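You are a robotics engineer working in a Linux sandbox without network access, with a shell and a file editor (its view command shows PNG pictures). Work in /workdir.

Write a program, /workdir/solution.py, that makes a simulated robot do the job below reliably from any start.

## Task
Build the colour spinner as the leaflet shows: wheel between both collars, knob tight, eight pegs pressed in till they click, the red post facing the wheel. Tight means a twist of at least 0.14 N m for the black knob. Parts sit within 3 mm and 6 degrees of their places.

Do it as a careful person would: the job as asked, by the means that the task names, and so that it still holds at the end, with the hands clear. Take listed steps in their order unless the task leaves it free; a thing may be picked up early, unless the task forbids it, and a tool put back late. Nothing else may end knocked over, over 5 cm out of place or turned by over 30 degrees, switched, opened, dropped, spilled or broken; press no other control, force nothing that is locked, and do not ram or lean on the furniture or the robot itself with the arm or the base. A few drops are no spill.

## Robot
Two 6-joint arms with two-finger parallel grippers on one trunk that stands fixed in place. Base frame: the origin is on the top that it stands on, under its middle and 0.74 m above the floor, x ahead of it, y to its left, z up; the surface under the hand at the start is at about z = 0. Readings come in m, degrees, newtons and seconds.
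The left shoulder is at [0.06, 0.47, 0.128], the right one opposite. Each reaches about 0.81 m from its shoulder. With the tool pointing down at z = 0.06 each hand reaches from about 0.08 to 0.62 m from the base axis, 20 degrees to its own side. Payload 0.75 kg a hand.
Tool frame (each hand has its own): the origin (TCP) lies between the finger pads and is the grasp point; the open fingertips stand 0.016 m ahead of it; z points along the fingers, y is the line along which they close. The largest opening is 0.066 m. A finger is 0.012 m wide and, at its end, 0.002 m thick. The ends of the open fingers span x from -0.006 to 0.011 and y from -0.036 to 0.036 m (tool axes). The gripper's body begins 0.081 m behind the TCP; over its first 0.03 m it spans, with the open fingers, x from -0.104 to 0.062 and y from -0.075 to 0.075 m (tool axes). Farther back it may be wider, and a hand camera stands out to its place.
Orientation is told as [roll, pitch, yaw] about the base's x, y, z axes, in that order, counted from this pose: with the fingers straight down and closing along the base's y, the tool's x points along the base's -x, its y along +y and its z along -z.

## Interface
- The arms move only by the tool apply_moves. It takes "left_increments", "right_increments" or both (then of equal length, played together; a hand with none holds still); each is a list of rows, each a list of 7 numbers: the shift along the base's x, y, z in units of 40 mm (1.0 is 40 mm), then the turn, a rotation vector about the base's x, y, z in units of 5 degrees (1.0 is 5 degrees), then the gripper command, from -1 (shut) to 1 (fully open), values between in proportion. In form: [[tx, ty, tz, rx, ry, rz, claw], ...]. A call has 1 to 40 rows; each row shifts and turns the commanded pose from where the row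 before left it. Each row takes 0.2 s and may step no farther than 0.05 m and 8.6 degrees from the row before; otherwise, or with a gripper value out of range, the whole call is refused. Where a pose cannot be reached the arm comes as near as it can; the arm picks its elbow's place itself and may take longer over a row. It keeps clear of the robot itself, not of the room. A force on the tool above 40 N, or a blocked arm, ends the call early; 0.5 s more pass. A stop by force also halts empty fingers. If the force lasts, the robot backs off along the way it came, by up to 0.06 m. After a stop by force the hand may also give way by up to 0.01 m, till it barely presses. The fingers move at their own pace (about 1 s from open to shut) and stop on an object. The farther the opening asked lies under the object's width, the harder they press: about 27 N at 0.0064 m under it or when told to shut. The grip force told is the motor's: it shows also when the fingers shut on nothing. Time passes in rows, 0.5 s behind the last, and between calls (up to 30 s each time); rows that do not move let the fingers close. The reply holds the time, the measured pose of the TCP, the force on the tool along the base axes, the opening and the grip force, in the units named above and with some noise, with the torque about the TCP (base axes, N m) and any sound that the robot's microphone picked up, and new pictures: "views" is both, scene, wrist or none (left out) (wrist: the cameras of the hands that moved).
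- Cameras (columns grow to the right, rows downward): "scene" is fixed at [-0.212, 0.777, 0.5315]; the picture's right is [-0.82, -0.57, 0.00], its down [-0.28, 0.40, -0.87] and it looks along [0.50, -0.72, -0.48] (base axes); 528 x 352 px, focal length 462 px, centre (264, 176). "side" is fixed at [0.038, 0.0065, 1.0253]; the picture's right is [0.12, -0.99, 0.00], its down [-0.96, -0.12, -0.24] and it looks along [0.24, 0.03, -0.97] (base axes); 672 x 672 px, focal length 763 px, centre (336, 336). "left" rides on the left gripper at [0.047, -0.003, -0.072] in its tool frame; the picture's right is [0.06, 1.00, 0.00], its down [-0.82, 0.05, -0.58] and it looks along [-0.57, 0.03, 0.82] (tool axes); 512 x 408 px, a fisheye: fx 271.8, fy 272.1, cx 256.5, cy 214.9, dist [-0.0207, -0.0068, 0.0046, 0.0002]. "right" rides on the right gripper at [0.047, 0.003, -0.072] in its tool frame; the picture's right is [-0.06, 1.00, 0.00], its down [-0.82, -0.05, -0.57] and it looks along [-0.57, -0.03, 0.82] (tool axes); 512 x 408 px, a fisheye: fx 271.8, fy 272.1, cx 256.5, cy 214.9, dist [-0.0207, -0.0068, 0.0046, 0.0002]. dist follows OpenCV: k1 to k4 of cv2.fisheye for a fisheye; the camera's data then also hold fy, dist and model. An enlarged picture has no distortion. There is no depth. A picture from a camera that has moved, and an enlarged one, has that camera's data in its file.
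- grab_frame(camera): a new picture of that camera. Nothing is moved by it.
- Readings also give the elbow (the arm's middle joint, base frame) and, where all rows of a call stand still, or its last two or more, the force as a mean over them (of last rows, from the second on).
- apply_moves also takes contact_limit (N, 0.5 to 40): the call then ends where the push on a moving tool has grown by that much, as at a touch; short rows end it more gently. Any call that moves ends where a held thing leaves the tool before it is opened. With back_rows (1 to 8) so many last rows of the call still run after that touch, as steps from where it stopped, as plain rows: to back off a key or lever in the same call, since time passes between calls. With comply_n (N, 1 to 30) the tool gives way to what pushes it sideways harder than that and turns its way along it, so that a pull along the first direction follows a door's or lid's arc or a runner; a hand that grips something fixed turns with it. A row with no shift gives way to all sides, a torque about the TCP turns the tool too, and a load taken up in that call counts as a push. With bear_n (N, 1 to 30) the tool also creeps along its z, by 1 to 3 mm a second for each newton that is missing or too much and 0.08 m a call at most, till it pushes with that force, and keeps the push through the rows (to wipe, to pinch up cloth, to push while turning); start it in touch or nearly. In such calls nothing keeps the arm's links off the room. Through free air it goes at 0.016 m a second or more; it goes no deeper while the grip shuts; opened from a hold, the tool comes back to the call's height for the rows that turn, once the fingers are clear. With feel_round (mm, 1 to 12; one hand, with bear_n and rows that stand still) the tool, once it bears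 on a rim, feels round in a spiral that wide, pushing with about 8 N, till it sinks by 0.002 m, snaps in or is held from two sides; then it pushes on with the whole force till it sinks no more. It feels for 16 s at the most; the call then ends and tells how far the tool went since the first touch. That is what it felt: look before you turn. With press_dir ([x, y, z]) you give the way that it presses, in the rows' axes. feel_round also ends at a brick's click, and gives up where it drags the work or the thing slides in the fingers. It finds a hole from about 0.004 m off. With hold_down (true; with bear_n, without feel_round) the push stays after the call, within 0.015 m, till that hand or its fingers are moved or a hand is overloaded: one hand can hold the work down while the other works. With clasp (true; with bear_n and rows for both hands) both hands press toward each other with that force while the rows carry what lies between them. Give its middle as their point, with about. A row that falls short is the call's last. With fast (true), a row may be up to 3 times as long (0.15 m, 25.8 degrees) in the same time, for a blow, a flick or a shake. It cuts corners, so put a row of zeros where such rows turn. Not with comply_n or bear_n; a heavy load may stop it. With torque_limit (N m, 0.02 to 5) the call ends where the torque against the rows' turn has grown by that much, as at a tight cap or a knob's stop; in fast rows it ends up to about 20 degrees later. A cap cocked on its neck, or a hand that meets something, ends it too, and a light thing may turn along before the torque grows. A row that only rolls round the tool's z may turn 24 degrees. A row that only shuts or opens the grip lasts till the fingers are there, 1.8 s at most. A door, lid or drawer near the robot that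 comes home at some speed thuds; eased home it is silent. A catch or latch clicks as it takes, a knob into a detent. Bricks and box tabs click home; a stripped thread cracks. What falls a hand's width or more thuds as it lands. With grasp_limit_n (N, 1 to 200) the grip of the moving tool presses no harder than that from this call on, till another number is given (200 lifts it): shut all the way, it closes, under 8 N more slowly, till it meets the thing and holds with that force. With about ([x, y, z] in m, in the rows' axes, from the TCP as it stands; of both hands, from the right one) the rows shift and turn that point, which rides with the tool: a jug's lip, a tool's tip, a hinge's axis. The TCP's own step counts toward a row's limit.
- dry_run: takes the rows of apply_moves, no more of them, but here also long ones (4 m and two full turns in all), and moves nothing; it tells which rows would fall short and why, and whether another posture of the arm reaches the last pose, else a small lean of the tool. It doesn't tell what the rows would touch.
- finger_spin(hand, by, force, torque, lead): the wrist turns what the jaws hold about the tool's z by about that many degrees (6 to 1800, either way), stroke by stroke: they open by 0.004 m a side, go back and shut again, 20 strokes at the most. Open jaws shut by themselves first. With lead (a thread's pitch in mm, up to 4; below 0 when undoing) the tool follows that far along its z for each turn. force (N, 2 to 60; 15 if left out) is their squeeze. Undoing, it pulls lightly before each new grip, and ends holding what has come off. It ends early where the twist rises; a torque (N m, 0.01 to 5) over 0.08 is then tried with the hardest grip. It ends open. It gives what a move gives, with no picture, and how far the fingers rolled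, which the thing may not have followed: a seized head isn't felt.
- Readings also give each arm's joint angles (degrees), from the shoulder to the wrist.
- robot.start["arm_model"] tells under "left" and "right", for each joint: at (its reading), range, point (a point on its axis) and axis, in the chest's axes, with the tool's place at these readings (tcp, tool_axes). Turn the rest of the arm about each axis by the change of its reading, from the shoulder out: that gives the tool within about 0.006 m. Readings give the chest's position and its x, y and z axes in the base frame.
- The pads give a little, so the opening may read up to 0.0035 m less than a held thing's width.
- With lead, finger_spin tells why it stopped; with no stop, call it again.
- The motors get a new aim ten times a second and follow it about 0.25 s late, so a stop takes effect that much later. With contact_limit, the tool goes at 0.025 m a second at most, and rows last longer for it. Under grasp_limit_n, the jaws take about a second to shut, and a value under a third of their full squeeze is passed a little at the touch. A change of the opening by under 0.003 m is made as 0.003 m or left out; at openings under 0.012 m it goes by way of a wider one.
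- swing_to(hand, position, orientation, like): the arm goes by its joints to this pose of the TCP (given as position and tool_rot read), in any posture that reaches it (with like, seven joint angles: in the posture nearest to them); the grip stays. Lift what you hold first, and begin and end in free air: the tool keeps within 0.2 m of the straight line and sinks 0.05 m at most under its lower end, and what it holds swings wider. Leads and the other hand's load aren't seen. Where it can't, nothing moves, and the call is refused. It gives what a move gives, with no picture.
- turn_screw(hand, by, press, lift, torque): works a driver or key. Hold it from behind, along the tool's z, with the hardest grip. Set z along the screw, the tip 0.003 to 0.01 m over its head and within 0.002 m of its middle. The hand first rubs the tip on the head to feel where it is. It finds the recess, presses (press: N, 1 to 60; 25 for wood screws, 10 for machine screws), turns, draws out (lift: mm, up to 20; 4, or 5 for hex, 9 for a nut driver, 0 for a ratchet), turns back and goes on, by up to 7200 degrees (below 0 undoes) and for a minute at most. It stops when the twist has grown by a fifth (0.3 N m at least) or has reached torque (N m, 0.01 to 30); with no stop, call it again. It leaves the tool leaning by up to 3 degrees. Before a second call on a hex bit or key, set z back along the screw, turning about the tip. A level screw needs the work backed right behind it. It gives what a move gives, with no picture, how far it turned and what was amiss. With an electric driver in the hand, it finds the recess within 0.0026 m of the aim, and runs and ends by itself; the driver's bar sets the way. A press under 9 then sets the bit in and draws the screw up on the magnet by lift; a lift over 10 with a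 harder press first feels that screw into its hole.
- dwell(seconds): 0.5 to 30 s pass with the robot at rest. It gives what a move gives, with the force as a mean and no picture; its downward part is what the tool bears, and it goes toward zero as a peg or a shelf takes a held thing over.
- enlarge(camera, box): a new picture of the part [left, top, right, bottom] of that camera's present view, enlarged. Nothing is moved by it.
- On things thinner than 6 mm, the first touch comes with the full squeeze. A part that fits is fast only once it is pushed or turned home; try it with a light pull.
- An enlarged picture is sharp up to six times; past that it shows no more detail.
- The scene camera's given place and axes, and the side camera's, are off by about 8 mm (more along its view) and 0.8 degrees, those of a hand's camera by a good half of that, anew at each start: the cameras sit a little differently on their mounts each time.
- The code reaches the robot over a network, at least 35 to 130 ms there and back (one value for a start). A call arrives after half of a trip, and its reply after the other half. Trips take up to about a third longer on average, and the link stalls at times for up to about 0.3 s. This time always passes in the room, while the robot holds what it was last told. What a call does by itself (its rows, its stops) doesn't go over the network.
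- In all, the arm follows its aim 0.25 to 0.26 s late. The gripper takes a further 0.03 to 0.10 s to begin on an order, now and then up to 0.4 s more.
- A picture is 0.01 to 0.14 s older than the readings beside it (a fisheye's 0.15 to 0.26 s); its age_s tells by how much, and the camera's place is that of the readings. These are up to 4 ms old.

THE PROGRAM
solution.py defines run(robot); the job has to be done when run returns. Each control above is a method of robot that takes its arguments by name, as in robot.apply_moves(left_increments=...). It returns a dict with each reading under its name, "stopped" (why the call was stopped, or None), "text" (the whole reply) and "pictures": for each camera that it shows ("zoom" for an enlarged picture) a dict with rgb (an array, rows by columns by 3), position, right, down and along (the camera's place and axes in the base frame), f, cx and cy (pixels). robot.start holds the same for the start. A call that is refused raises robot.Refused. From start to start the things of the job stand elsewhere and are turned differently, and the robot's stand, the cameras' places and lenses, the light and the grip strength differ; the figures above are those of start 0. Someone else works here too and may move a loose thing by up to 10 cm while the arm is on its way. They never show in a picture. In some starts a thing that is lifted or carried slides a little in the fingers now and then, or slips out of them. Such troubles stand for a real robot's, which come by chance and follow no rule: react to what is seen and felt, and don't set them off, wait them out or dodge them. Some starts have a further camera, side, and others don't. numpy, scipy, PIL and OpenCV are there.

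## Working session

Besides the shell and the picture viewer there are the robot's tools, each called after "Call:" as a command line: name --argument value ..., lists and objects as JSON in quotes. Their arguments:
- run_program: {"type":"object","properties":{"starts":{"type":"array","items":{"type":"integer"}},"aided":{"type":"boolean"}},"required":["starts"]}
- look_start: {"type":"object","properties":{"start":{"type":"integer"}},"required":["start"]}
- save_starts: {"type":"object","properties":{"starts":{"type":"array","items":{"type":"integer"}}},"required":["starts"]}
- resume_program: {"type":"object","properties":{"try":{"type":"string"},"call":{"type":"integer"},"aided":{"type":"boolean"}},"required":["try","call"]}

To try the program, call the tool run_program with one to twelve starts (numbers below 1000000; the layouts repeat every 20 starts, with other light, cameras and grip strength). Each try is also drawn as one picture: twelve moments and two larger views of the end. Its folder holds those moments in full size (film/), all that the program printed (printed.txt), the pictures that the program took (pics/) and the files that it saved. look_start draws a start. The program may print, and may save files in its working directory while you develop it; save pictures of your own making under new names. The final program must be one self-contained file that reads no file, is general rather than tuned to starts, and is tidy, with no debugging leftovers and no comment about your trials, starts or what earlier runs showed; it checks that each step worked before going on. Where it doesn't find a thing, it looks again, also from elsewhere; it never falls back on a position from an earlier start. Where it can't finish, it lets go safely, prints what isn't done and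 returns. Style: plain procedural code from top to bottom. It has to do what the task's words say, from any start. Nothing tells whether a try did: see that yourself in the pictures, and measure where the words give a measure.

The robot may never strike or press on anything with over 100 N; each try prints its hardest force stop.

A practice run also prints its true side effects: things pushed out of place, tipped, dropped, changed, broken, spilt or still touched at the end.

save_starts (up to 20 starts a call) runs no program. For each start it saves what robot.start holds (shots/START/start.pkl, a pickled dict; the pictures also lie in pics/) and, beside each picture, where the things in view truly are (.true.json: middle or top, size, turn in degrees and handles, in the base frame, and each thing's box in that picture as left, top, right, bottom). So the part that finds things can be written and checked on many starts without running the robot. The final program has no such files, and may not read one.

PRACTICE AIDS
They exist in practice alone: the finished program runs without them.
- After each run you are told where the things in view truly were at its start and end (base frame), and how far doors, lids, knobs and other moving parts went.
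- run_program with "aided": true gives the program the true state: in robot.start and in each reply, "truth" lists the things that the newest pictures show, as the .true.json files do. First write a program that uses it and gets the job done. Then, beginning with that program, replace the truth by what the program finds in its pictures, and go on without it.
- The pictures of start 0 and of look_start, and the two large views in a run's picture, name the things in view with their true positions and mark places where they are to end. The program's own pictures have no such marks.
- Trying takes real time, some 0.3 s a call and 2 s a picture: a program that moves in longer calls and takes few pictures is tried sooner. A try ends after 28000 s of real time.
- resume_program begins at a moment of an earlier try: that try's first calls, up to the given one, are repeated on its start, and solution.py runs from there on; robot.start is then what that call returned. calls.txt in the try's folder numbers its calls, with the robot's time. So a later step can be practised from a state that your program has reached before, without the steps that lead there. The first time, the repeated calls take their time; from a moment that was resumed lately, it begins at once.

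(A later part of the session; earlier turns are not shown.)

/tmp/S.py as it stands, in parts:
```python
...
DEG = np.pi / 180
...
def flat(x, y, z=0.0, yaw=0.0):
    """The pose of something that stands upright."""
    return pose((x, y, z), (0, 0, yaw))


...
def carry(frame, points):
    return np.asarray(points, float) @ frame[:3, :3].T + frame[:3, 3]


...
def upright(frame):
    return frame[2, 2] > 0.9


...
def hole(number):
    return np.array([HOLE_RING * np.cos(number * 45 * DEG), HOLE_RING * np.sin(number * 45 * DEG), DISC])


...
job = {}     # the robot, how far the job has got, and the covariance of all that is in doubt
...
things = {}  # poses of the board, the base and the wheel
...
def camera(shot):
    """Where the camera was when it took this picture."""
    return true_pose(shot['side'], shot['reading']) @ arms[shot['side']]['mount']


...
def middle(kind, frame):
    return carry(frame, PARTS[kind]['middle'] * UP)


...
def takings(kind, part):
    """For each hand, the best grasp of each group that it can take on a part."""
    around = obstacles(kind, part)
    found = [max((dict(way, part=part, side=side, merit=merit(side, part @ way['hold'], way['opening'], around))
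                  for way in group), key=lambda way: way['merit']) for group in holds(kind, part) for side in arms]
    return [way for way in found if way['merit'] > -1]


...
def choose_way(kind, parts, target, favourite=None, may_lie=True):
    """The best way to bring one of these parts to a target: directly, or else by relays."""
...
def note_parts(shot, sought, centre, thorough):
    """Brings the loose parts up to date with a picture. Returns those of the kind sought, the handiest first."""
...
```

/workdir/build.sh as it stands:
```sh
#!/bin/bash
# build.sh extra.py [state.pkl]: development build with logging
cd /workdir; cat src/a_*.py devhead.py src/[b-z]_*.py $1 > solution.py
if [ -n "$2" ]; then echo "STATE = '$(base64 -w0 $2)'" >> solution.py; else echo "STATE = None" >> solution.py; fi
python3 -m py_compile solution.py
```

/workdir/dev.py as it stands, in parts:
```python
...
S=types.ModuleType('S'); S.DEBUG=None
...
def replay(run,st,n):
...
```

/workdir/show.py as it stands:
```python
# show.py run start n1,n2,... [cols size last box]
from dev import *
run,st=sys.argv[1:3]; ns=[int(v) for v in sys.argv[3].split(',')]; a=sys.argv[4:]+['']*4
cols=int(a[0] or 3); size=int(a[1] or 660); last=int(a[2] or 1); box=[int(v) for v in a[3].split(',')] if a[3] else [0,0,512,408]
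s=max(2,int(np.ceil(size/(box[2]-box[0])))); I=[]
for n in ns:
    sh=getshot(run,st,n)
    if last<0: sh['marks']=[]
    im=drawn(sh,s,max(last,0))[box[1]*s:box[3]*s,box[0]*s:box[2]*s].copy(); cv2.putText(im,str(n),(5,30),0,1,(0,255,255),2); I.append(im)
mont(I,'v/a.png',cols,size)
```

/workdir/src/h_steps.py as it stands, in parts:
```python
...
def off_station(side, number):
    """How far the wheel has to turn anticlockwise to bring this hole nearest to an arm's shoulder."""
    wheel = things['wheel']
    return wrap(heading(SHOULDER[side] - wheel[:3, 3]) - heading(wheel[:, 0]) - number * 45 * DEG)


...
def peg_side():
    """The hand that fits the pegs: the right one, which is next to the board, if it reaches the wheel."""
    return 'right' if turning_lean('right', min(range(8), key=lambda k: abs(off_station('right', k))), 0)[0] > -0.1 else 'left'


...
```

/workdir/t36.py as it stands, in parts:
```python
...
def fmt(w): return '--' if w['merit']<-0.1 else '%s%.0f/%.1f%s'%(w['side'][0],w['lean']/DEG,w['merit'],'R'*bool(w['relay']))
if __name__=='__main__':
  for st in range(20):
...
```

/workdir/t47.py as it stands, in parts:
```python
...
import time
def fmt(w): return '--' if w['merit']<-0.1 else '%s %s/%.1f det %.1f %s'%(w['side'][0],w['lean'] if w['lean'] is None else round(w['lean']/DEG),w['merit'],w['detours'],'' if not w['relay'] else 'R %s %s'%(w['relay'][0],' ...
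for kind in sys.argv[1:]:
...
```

```bash
cd /workdir; show(){ echo "=== $1 $2"; grep -a "^CHECK\|^TROUBLE\|spot $2\|^SHOT\|^DROP" runs/027_start$1/log.txt | sed -n "/^CHECK $3 /,/no loose/p" | grep -a -B1 "spot\|TROUBLE" | grep -av "^--" | tr '\n' ' ' | sed 's/SHOT/\nS/g; s/  */ /g; s/spot [a-z]* //g' | cut -c1-260 | tail -${4:-9}; echo; }; show 120 collar 3; show 127 collar 3;  show 120 knob 4 5; show 122 knob 4 5; show 120 peg 12 6; show 121 peg 12 6; show 122 peg 12 6; show 127 peg 12 7; show 127 post 13; show 132 post 13
```

```text
=== 120 collar

S 63 right [312.6 -28.5 21.1] [0. 0. 1.] 0 0.91 col 1.00 [312.6 -28.5 21.1] [0. 0. 1.] 0 0.91 col 1.00 
S 65 right [313.8 -24.2 8. ] [0. 0. 1.] -0 0.84 col 1.00 [313.8 -24.2 8. ] [0. 0. 1.] -0 0.84 col 1.00 
S 66 right [322.4 -25.8 8.1] [0. 0. 1.] 0 0.97 col 1.00 [322.4 -25.8 8.1] [0. 0. 1.] 0 0.97 col 1.00 
S 67 left [313.6 -29. 21.1] [0. 0. 1.] -0 0.97 col 1.00 [313.6 -29. 21.1] [0. 0. 1.] -0 0.97 col 1.00 [300.1 101.7 58.3] [-1. -0. 0.] -179 0.41 col 0.79 [299.8 127.8 58.2] [-1. -0. 0.] -178 0.32 col 1.00 
S 74 left TROUBLE no loose collar is to be found within reach 

=== 127 collar

S 29 right [331.9 -95.3 20.9] [0. 0. 1.] 0 0.94 col 0.71 DROP collar [0.3219, -0.0797, 0.1315] TROUBLE the right arm was stopped 
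S 34 right [332.2 -94.9 20.8] [0. 0. 1.] 0 0.93 col 0.67 
S 36 right [332.4 -94.5 20.8] [0. 0. 1.] 0 0.93 col 0.71 
S 39 right [332.5 -95.4 20.8] [0. 0. 1.] -0 0.91 col 0.88 
S 41 right [333.2 -92.7 20.8] [0. 0. 1.] 0 0.99 col 0.50 
S 43 left [296.3 97. 58.6] [ 0.4 -0.9 0. ] -69 0.41 col 1.00 [276.1 92.8 58.6] [ 0.1 -1. 0. ] -87 0.38 col 1.00 
S 48 left TROUBLE no loose collar is to be found within reach 

=== 120 knob
S 90 right [ 356. -220.5 31. ] [0. 0. 1.] -6 0.90 col 0.98 DROP knob [0.2776, 0.0663, 0.1407] heard: thud TROUBLE the right arm was stopped 
S 99 right [320.5 -8.4 16.3] [ 0.6 -0.7 0.5] -51 0.84 col 0.60 
S 101 left [321.9 -8.9 16.4] [ 0.5 -0.7 0.5] -54 0.80 col 0.83 
S 104 right [320.9 -8.5 16.3] [ 0.5 -0.7 0.5] -52 0.78 col 0.71 
S 110 right TROUBLE no loose knob is to be found within reach 

=== 122 knob
S 59 right [264.8 -6.4 16.3] [-0.9 -0.2 0.5] -170 0.63 col 0.83 
S 60 left [267.3 -8.3 15.4] [-0.9 -0.4 -0. ] 25 0.62 col 1.00 
S 61 right [265.2 -8. 16.3] [-0.8 -0.3 0.5] -160 0.77 col 0.83 
S 63 right [264.2 -8.9 18. ] [0. 0. 1.] 18 0.69 col 0.98 
S 68 right TROUBLE no loose knob is to be found within reach 

=== 120 peg
S 252 left [214.8 6.7 6.4] [0.7 0.7 0. ] 43 0.80 col 0.88 
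S 253 right [213.6 8.3 6.4] [0.7 0.7 0. ] 43 0.76 col 0.96 
S 255 left [214.3 8.8 6.4] [0.7 0.7 0. ] 44 0.94 col 1.00 [321.1 -3.8 6.5] [ 0.7 -0.7 0. ] -46 0.59 col 0.42 
S 256 right [518.9 -2.7 6.4] [ 0.4 -0.9 0. ] -67 0.39 col 1.00 
S 258 right [215. 7.7 6.4] [0.8 0.7 0. ] 41 0.85 col 1.00 
S 262 right TROUBLE no loose peg is to be found within reach 

=== 121 peg
S 197 right [194.7 -15. 6.5] [-1. 0.2 0. ] 167 0.73 col 0.85 [201.3 30.8 30.4] [-1. -0. 0.] -178 0.46 col 0.77 
S 199 left [195.5 -15.9 6.4] [-1. 0.3 0. ] 163 0.92 col 1.00 
S 200 right [303.2 43.7 39.9] [0. 0. 1.] -0 0.50 col 0.42 [497.1 -61.3 16. ] [0. 0. 1.] 0 0.40 col 0.58 [ 523.4 -132.2 6.5] [-1. 0.1 0. ] 172 0.33 col 1.00 
S 204 right [195.7 -15.5 6.4] [-1. 0.2 0. ] 166 0.61 col 1.00 
S 206 left [195.9 -16.2 6.4] [-1. 0.2 0. ] 166 0.96 col 1.00 
S 210 left TROUBLE no loose peg is to be found within reach 

=== 122 peg
S 185 left [341. 2. 6.4] [-0.9 -0.3 0. ] -162 0.80 col 1.00 [274.2 235.9 12. ] [ 0. -0. -1.] 180 0.40 col 0.23 [202.7 277.5 6.5] [-0.1 1. 0. ] 94 0.10 col 0.92 
S 186 left [340.5 1.2 6.5] [-0.9 -0.3 0. ] -162 0.80 col 1.00 
S 187 right [343.5 11.3 6.5] [0.8 0.6 0. ] 39 0.61 col 0.48 [ 513. -112.1 16. ] [0. 0. 1.] 18 0.35 col 1.00 
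S 189 right [341.3 2.4 6.4] [-0.9 -0.4 0. ] -159 0.79 col 0.94 
S 190 left [512.6 298.7 16. ] [0. 0. 1.] 18 0.43 col 1.00 
S 194 right TROUBLE no loose peg is to be found within reach 

=== 127 peg
S 171 left [241.7 60.7 39.9] [0. 0. 1.] 0 0.92 col 1.00 
S 172 right [241.1 61.9 40.3] [0. 0. 1.] 18 1.00 col 1.00 DROP peg [0.2314, 0.0883, 0.0999] TROUBLE the right arm was stopped 
S 178 left [237. 85.4 56.6] [0. 0. 1.] 0 1.00 col 1.00 
S 180 left [236.8 86.6 56.6] [0. 0. 1.] -0 1.00 col 1.00 
S 183 left [240.1 86. 56.5] [0. 0. 1.] -0 0.94 col 1.00 
S 185 left [288.1 126.7 62.5] [0. 0. 1.] -0 0.22 col 0.83 
S 192 right TROUBLE no loose peg is to be found within reach 

=== 127 post

S 207 right [324.4 -38.8 51.6] [ 0. -0. 1.] 7 0.82 col 1.00 DROP post [0.3294, -0.0338, 0.1932] TROUBLE the right arm was stopped 
S 212 right [354. -78.1 20.6] [ 0.1 -1. 0. ] 5 0.96 col 1.00 
S 213 right [353.8 -78. 20.6] [ 0.1 -1. 0. ] 5 0.96 col 1.00 
S 215 right [354. -78.7 20.8] [ 0.1 -1. 0. ] 5 0.80 col 1.00 
S 222 left TROUBLE no loose post is to be found within reach 

=== 132 post

S 182 right [334.5 -54.1 52.1] [-0. -0. 1.] -4 0.88 col 1.00 DROP post [0.3231, -0.0126, 0.1925] heard: thud TROUBLE the right arm was stopped 
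S 187 left [ 395.3 -112.7 6.8] [ 0.1 -1. 0. ] 8 0.96 col 0.79 
S 189 right [ 394. -110.5 6.8] [ 0.1 -1. 0. ] 9 0.97 col 0.81 
S 192 right [ 393.6 -110.9 6.9] [ 0.1 -1. 0. ] 9 0.94 col 0.98 
S 200 left TROUBLE no loose post is to be found within reach 
```

```bash
cd /workdir; cat > t52.py <<'E'
from fake import *
import time
CASES=[(120,63,'collar'),(127,34,'collar'),(120,99,'knob'),(122,61,'knob'),(120,255,'peg'),(121,199,'peg'),(122,186,'peg'),(127,178,'peg'),(127,212,'post'),(132,189,'post')]
def fmt(w): return '--%.1f'%w['merit'] if w['merit']<-0.1 else '%s %s/%.1f det %.1f %s'%(w['side'][0],w['lean'] if w['lean'] is None else round(w['lean']/DEG),w['merit'],w['detours'],'' if not w['relay'] else 'R %s %s'%(w['relay'][0],'up' if upright(w['relay'][1]) else 'lying'))
def target(k):
    if k=='post': return S.things['base']@S.POST_SEAT
    side=S.peg_side(); number=min([n for n in range(8) if n not in S.job['pegs']] or [0],key=lambda n:abs(S.off_station(side,n)))
    return S.things['wheel']@(flat(*hole(number)) if k=='peg' else S.KNOB_SEAT if k=='knob' else S.TOP_COLLAR_SEAT)
def case(st,n,k,run=27):
    S.LOG=lambda *a:0; sh=replay(run,st,n); S.DEBUG=None
    return sh,S.note_parts(sh,k,carry(S.camera(sh),(0,0,0.25))*[1,1,0],True)
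if __name__=='__main__':
  for i in map(int,sys.argv[1:]) if sys.argv[1:] else range(len(CASES)):
    st,n,k=CASES[i]; sh,parts=case(st,n,k)
    for p in parts[:2]:
        t=time.time(); T=S.takings(k,p); b=max(T,key=lambda w:w['merit'],default=None); w=S.choose_way(k,[p],target(k))
        print(i,st,n,k,(S.middle(k,p)*1000).round(),p[:3,2],'loose',{a:len(b) for a,b in S.job['loose'].items()},'take',b and '%s %s %.2f'%(b['side'],b['lean'] and round(b['lean']/DEG),b['merit']),'|',fmt(w),'%.1fs'%(time.time()-t),flush=True)
E
python3 t52.py 2>&1 | cut -c1-220; python3 show.py 27 127 34,35,179 3 >/dev/null
```

```text
0 120 63 collar [313. -29.  21.] [0. 0. 1.] loose {'collar': 1, 'knob': 1, 'peg': 8, 'post': 0} take left 25 -0.42 | ---0.4 3.7s
1 127 34 collar [332. -95.  21.] [0. 0. 1.] loose {'collar': 1, 'knob': 1, 'peg': 8, 'post': 1} take right 20 0.99 | r 35/0.8 det 0.0  0.4s
2 120 99 knob [320.  -8.  16.] [ 0.55 -0.69  0.47] loose {'collar': 0, 'knob': 1, 'peg': 8, 'post': 0} take left 80 0.40 | r -70/-0.1 det 0.2 R board lying 16.4s
3 122 61 knob [534.   1.  15.] [ 0.97  0.23 -0.03] loose {'collar': 0, 'knob': 1, 'peg': 5, 'post': 0} take right 135 0.82 | ---9.0 17.5s
4 120 255 peg [214.   9.   6.] [0.72 0.69 0.  ] loose {'collar': 0, 'knob': 0, 'peg': 3, 'post': 0} take None | ---9.0 42.7s
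4 120 255 peg [321.  -4.   7.] [ 0.7  -0.71  0.  ] loose {'collar': 0, 'knob': 0, 'peg': 3, 'post': 0} take right 85 -0.76 | ---0.8 42.7s
5 121 199 peg [196. -16.   6.] [-0.96  0.3   0.  ] loose {'collar': 0, 'knob': 0, 'peg': 1, 'post': 1} take None | ---9.0 23.2s
6 122 186 peg [340.   1.   7.] [-0.95 -0.31  0.  ] loose {'collar': 0, 'knob': 0, 'peg': 2, 'post': 0} take left None 0.28 | ---0.8 35.6s
7 127 178 peg [236.  87.  63.] [0. 0. 1.] loose {'collar': 0, 'knob': 0, 'peg': 1, 'post': 0} take left 0.0 0.99 | r 20/1.0 det 0.0  0.7s
8 127 212 post [354. -78.  21.] [ 0.09 -1.    0.  ] loose {'collar': 1, 'knob': 1, 'peg': 0, 'post': 1} take right -105 -0.39 | ---0.4 4.6s
9 132 189 post [ 394. -110.    7.] [ 0.15 -0.99  0.  ] loose {'collar': 0, 'knob': 0, 'peg': 0, 'post': 1} take right -90 0.92 | r -45/0.4 det 0.1 R board up 0.3s
```

View /workdir/v/a.png

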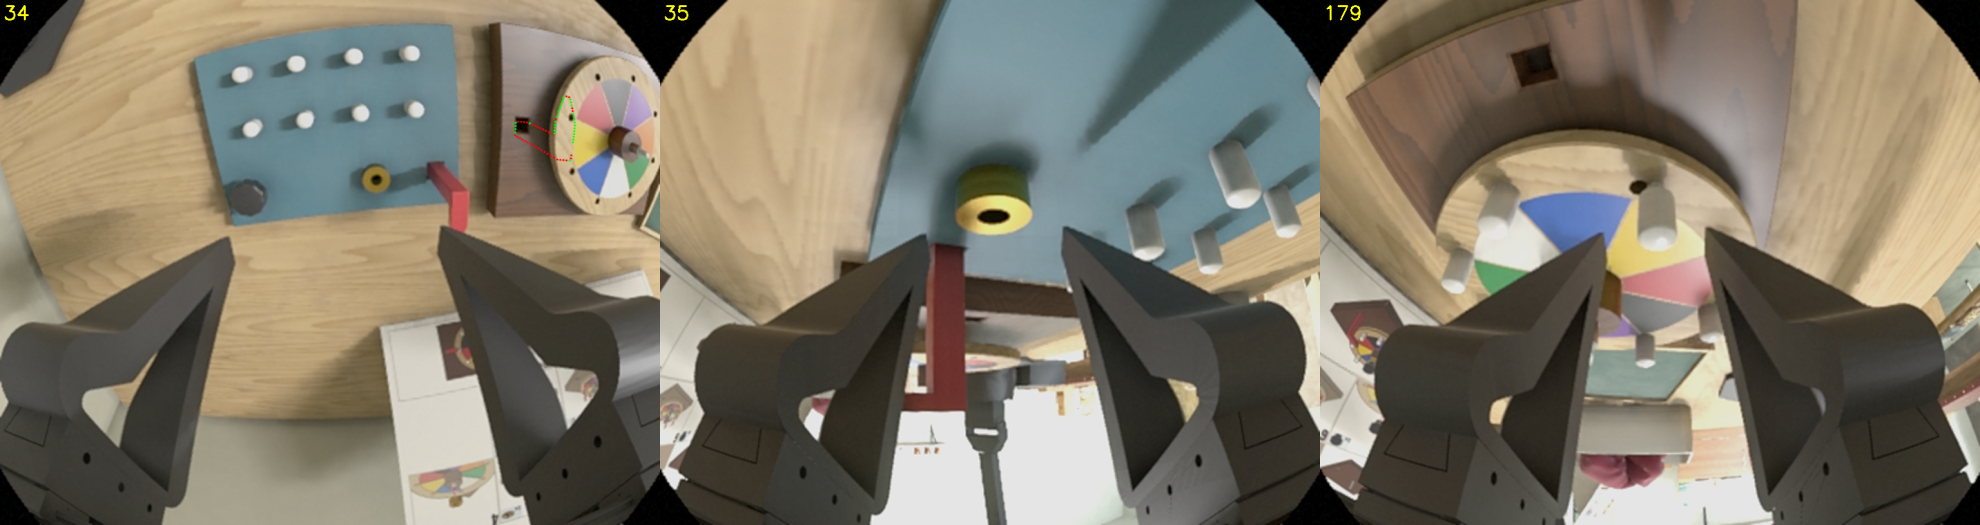

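```bash
cd /workdir && ./build.sh "" && wc -l src/*.py && cat src/f_parts.py | cut -c1-220
```

```text
  115 src/a_geometry.py
  158 src/b_edges.py
  142 src/c_shapes.py
  167 src/d_motion.py
  133 src/e_seeing.py
  179 src/f_parts.py
  587 src/g_hands.py
  318 src/h_steps.py
 1799 total


# ---------------------------------------------------------------- the small parts

SHAFT = np.vstack([block(0.0138, 0.0126, -0.01, 0.072), block(0.0126, 0.0138, -0.01, 0.072)])
POINTER = np.array([[x, y, z] for z in (0.0645, 0.072)
                    for x, y in ((0, -0.007), (0, 0.007), (0.022, -0.007), (0.022, 0.007), (0.042, 0))])
FINGERTIPS = (0.004, 0, 0.0135)

# bodies: convex pieces; rings: round edges, as height and radius; middle: its height on the axis;
# tipped: rotation vectors, in degrees, of the ways in which it can lie;
# colour: the range of its tints; tint: how it stands out; area: as seen from above;
# grip, pad: the height on its axis and the point of the tool that meet in a grasp; lean: the best one.
PARTS = {
    'collar': dict(bodies=[lathe((0, 0.012), (0.012, 0.012))], rings=[(0.012, 0.0054), (0.012, 0.012)],
                   middle=0.008, tipped=[(0, 90, 0)],
                   colour=[(-3, -3, 3), (-1.1, -0.62, 7)], tint=np.array([-0.6, -0.6, 0]), area=3.6e-4,
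                   width=0.024, grip=0.0085, pad=FINGERTIPS, lean=20),
    'knob': dict(bodies=[lathe((0, 0.009), (0.013, 0.009)),
                         lathe((0.0125, 0.016), (0.025, 0.016), (0.027, 0.008), sides=10)], rings=[],
                 middle=0.018, tipped=[(0, 62, 0), (0, 92, 0), (0, 180, 0)],
                 colour=[(-0.35, -0.2, 0), (0.2, 0.2, 4.1)], tint=-UP, area=8e-4,
                 width=0.031, grip=0.019, pad=(0, 0, 0.002), lean=0),
    'peg': dict(bodies=[PEG_BODY, lathe((0, 0.0033), (-0.0062, 0.0033), (-0.008, 0.0021))], rings=[],
                middle=0.008, tipped=[(0, 90, 0), (0, 0, 0), (0, 180, 0)],
                colour=[(-0.3, -0.16, 4.1), (0.2, 0.2, 7)], tint=UP, area=2.4e-4,
                width=0.013, grip=0.0073, pad=FINGERTIPS, lean=25),
    'post': dict(bodies=[SHAFT, POINTER], rings=[],
                 middle=0.038, tipped=[(90, 0, 0), (-90, 0, 0), (0, -90, 0), (0, 0, 0)],
                 colour=[(-3, 0.55, 0), (0.2, 4, 7)], tint=np.array([0, 0.8, 0]), area=13e-4,
                 width=0.014, grip=0.047, pad=FINGERTIPS, lean=20),
    'wheel': dict(bodies=[WHEEL_DISC, lathe((DISC, HUB_RADIUS), (HUB_TOP, HUB_RADIUS))],
                  width=0.032, grip=DISC + 0.021, pad=(0.002, 0, 0), lean=0),
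}


def surface(kind, frame):
    """Points on a part at this pose."""
    return carry(frame, np.vstack(PARTS[kind]['bodies']))


def middle(kind, frame):
    return carry(frame, PARTS[kind]['middle'] * UP)


def shown_bodies(kind, sunk):
    """A part's convex pieces, less the foot or the pin if that is sunk in a hole."""
    floor = 0 if sunk else -1
    return [np.maximum(body, [-1, -1, floor]) for body in PARTS[kind]['bodies'] if body[:, 2].max() > floor]


def part_outline(kind, sunk=False):
    if kind == 'wheel':
        return wheel_details
    bodies, rings = shown_bodies(kind, sunk), [circle(height * UP, radius, 16) for height, radius in PARTS[kind]['rings']]
    return lambda eye: joined([silhouettes(bodies, eye, 48)] + rings)


def relief(points, margin=0.0):
    """The height of the table, the board, the base or the wheel under these points."""
    heights = np.zeros(np.shape(points)[:-1])
    for name, size, top in (('board', BOARD_SIZE, BOARD_TOP), ('base', BASE_SIZE, BASE_TOP)):
        inside = (abs(carry(inv(things[name]), points)[..., :2]) < np.array(size) / 2 + margin).all(-1)
        heights = np.where(inside, things[name][2, 3] + top, heights)
    inside = norm((points - things['wheel'][:3, 3])[..., :2], axis=-1) < WHEEL_RADIUS + margin
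    return np.where(inside, things['wheel'][2, 3] + DISC, heights)


def top_of(name):
    return things[name][2, 3] + BIG[name]['face']


def support(point):
    """Which of the big things lies under a point, if any."""
    return next((name for name in things if abs(top_of(name) - relief(point)) < 1e-6), None)


def fit_part(shot, kind, guess, doubt, rise=0.0007):
    """Fits a standing or lying part within about `doubt` of a pose. Returns its pose and how well it fits."""
    seen = inv(camera(shot)) @ guess
    reach = 1.5 * doubt * shot['f'] / norm(seen[:3, 3])
    turn = {'knob': 15 * DEG, 'post': 5 * DEG}.get(kind, 0.001) if upright(guess) else 12 * DEG
    spread = covariance([doubt, doubt, rise, 0.5 * DEG, 0.5 * DEG, turn], inv(guess))
    outline = part_outline(kind, upright(guess))
    start = fit_outline(shot, outline, seen, spread, [size for size in (20, 14, 9) if size < reach] + [5],
                        PARTS[kind]['tint'])[0]
    shift, _, share, hits = fit_outline(shot, outline, seen, spread, (3, 2, 2), None, start)
    found = flat(0, 0, 0, guess[2, :3] @ shift[3:]) @ guess
    found[:3, 3] = carry(guess, shift[:3])
    return found, share * (hits > 20)


def coloured(shot, kind, frame, scale=0.7):
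    """The share of a part's outline, drawn in or else widened, that shows the part's colour."""
    seen = inv(camera(shot)) @ frame
    bodies = shown_bodies(kind, upright(frame))
    rims = [silhouette(body, inv(seen)[:3, 3], 24)[0] for body in (bodies if scale < 1 else [np.vstack(bodies)])]
    pixels = project(shot, carry(seen, np.vstack([rim.mean(0) + scale * (rim - rim.mean(0)) for rim in rims])))
    matching, shown = cv2.inRange(sample(shot['tints'], pixels[None]), *PARTS[kind]['colour'])[0] > 0, in_view(shot, pixels)
    return (matching & shown).sum() / max(shown.sum(), 0.4 * len(shown))


def blobs(shot, kind, centre, half, thorough):
    """The lines of sight to all patches near a point that have this part's colour and size.

    A thorough search also combs larger patches, as a part may touch a sector of its own colour.
    """
    pixels, points = top_view(shot, centre[2], centre, half, 0.001)
    mask = cv2.inRange(sample(shot['tints'], pixels), *PARTS[kind]['colour']) * in_view(shot, pixels)
    count, labels, stats, _ = cv2.connectedComponentsWithStats(cv2.morphologyEx(mask, cv2.MORPH_OPEN, np.ones((3, 3))))
    sizes = stats[:, cv2.CC_STAT_AREA] * 1e-6 / PARTS[kind]['area']
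    found = [points[labels == k].mean(0) for k in range(1, count) if 0.25 < sizes[k] < 3.5]
    for k in range(1, count):
        if thorough and 1.6 < sizes[k] < 0.004 / PARTS[kind]['area']:
            found += list(points[::12, ::12][labels[::12, ::12] == k])
    return [unit(point - camera(shot)[:3, 3]) for point in found]


def at_rest(kind, turn):
    """The pose of a part that is turned like this and lies with its middle over the origin."""
    frame = pose(turn=turn) @ flat(0, 0, -PARTS[kind]['middle'])
    return raised(frame, -surface(kind, frame)[:, 2].min())


def resting(shot, kind, ray, tipped, yaws):
    """The poses of a part that is tipped like this and rests with its middle on a line of sight."""
    eye, rest, frames = camera(shot)[:3, 3], at_rest(kind, np.array(tipped) * DEG), []
    for floor in [0, *map(top_of, things)]:
        place = eye + ray * (floor + middle(kind, rest)[2] - eye[2]) / ray[2]
        if relief(place, -0.004) - 0.001 < floor < relief(place, 0.004) + 0.001:
            frames += [flat(*place[:2], floor, yaw * DEG) @ rest for yaw in yaws]
    return frames


def sockets(kind):
    """For each hole that a loose peg or the post can stand in, the poses that it can have there."""
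    if kind == 'post':
        return [[things[name] @ flat(*place, k * 90 * DEG) for k in range(4)]
                for name, place in (('board', POST_PLACE), ('base', SOCKET))]
    places = [carry(things['board'], place) for place in PEG_PLACES]
    places += [carry(things['wheel'], hole(k) + 0.002 * UP) for k in range(8) if job['mounted'] and k not in job['pegs']]
    return [[flat(*place)] for place in places if kind == 'peg']


def scored(shot, kind, guesses, doubt):
    """The poses and scores of the fits that start from these poses and show the part's colour."""
    fits = []
    for frame, share in (fit_part(shot, kind, guess, doubt) for guess in guesses if visible(shot, middle(kind, guess))):
        points = surface(kind, frame)
        hidden = 1 - visible(shot, points).mean()
        buried = not upright(frame) and (relief(points, -0.003) - points[:, 2]).max() > 0.005
        score = share - 0.3 * hidden - 0.03 * (not upright(frame)) - 0.2 * buried
        if score > 0.6 and hidden < (0.7 if kind == 'post' else 0.35) and (
                coloured(shot, kind, frame) > (0.6 if kind == 'post' else 0.15)):
            fits.append((frame, score - 0.6 * coloured(shot, kind, frame, 1.3)))
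    return fits


def spot(shot, kind, centre, half=0.17, thorough=False):
    """The poses of the parts of this kind that a picture shows near a point. A thorough search finds fallen ones too."""
    eye, apart = camera(shot)[:3, 3], 0.03 if kind == 'post' else 0.8 * PARTS[kind]['width']

    def beside(frame, ray):
        return norm(np.cross(middle(kind, frame) - eye, ray)) < apart

    fits = scored(shot, kind, [guess for guesses in sockets(kind) for guess in guesses
                               if abs(guess[:3, 3] - centre)[:2].max() < half], 0.004)
    for ray in blobs(shot, kind, centre, half, thorough):
        fits += scored(shot, kind, resting(shot, kind, ray, (0, 0, 0), {'collar': [0], 'knob': [0, 18]}.get(kind, [])), 0.005)
        for tipped in PARTS[kind]['tipped'] * int(thorough and not any(
                score > 0.9 and beside(frame, ray) for frame, score in fits if kind != 'knob')):
            yaws = np.arange(0, 360, 22.5) if kind == 'post' or tipped[1] % 180 else [0, 18]
            fits += scored(shot, kind, resting(shot, kind, ray, tipped, yaws), 0.007)
    found = []
    for frame, score in sorted(fits, key=lambda fit: -fit[1]):
        if not any(beside(better, unit(middle(kind, frame) - eye)) for better in found):
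            found.append(frame)
            LOG('   spot', kind, middle(kind, frame) * 1000, frame[:3, 2], '%.0f %.2f col %.2f' % (heading(frame[:, 0]) / DEG, score, coloured(shot, kind, frame)))  #DEV
    return found
```

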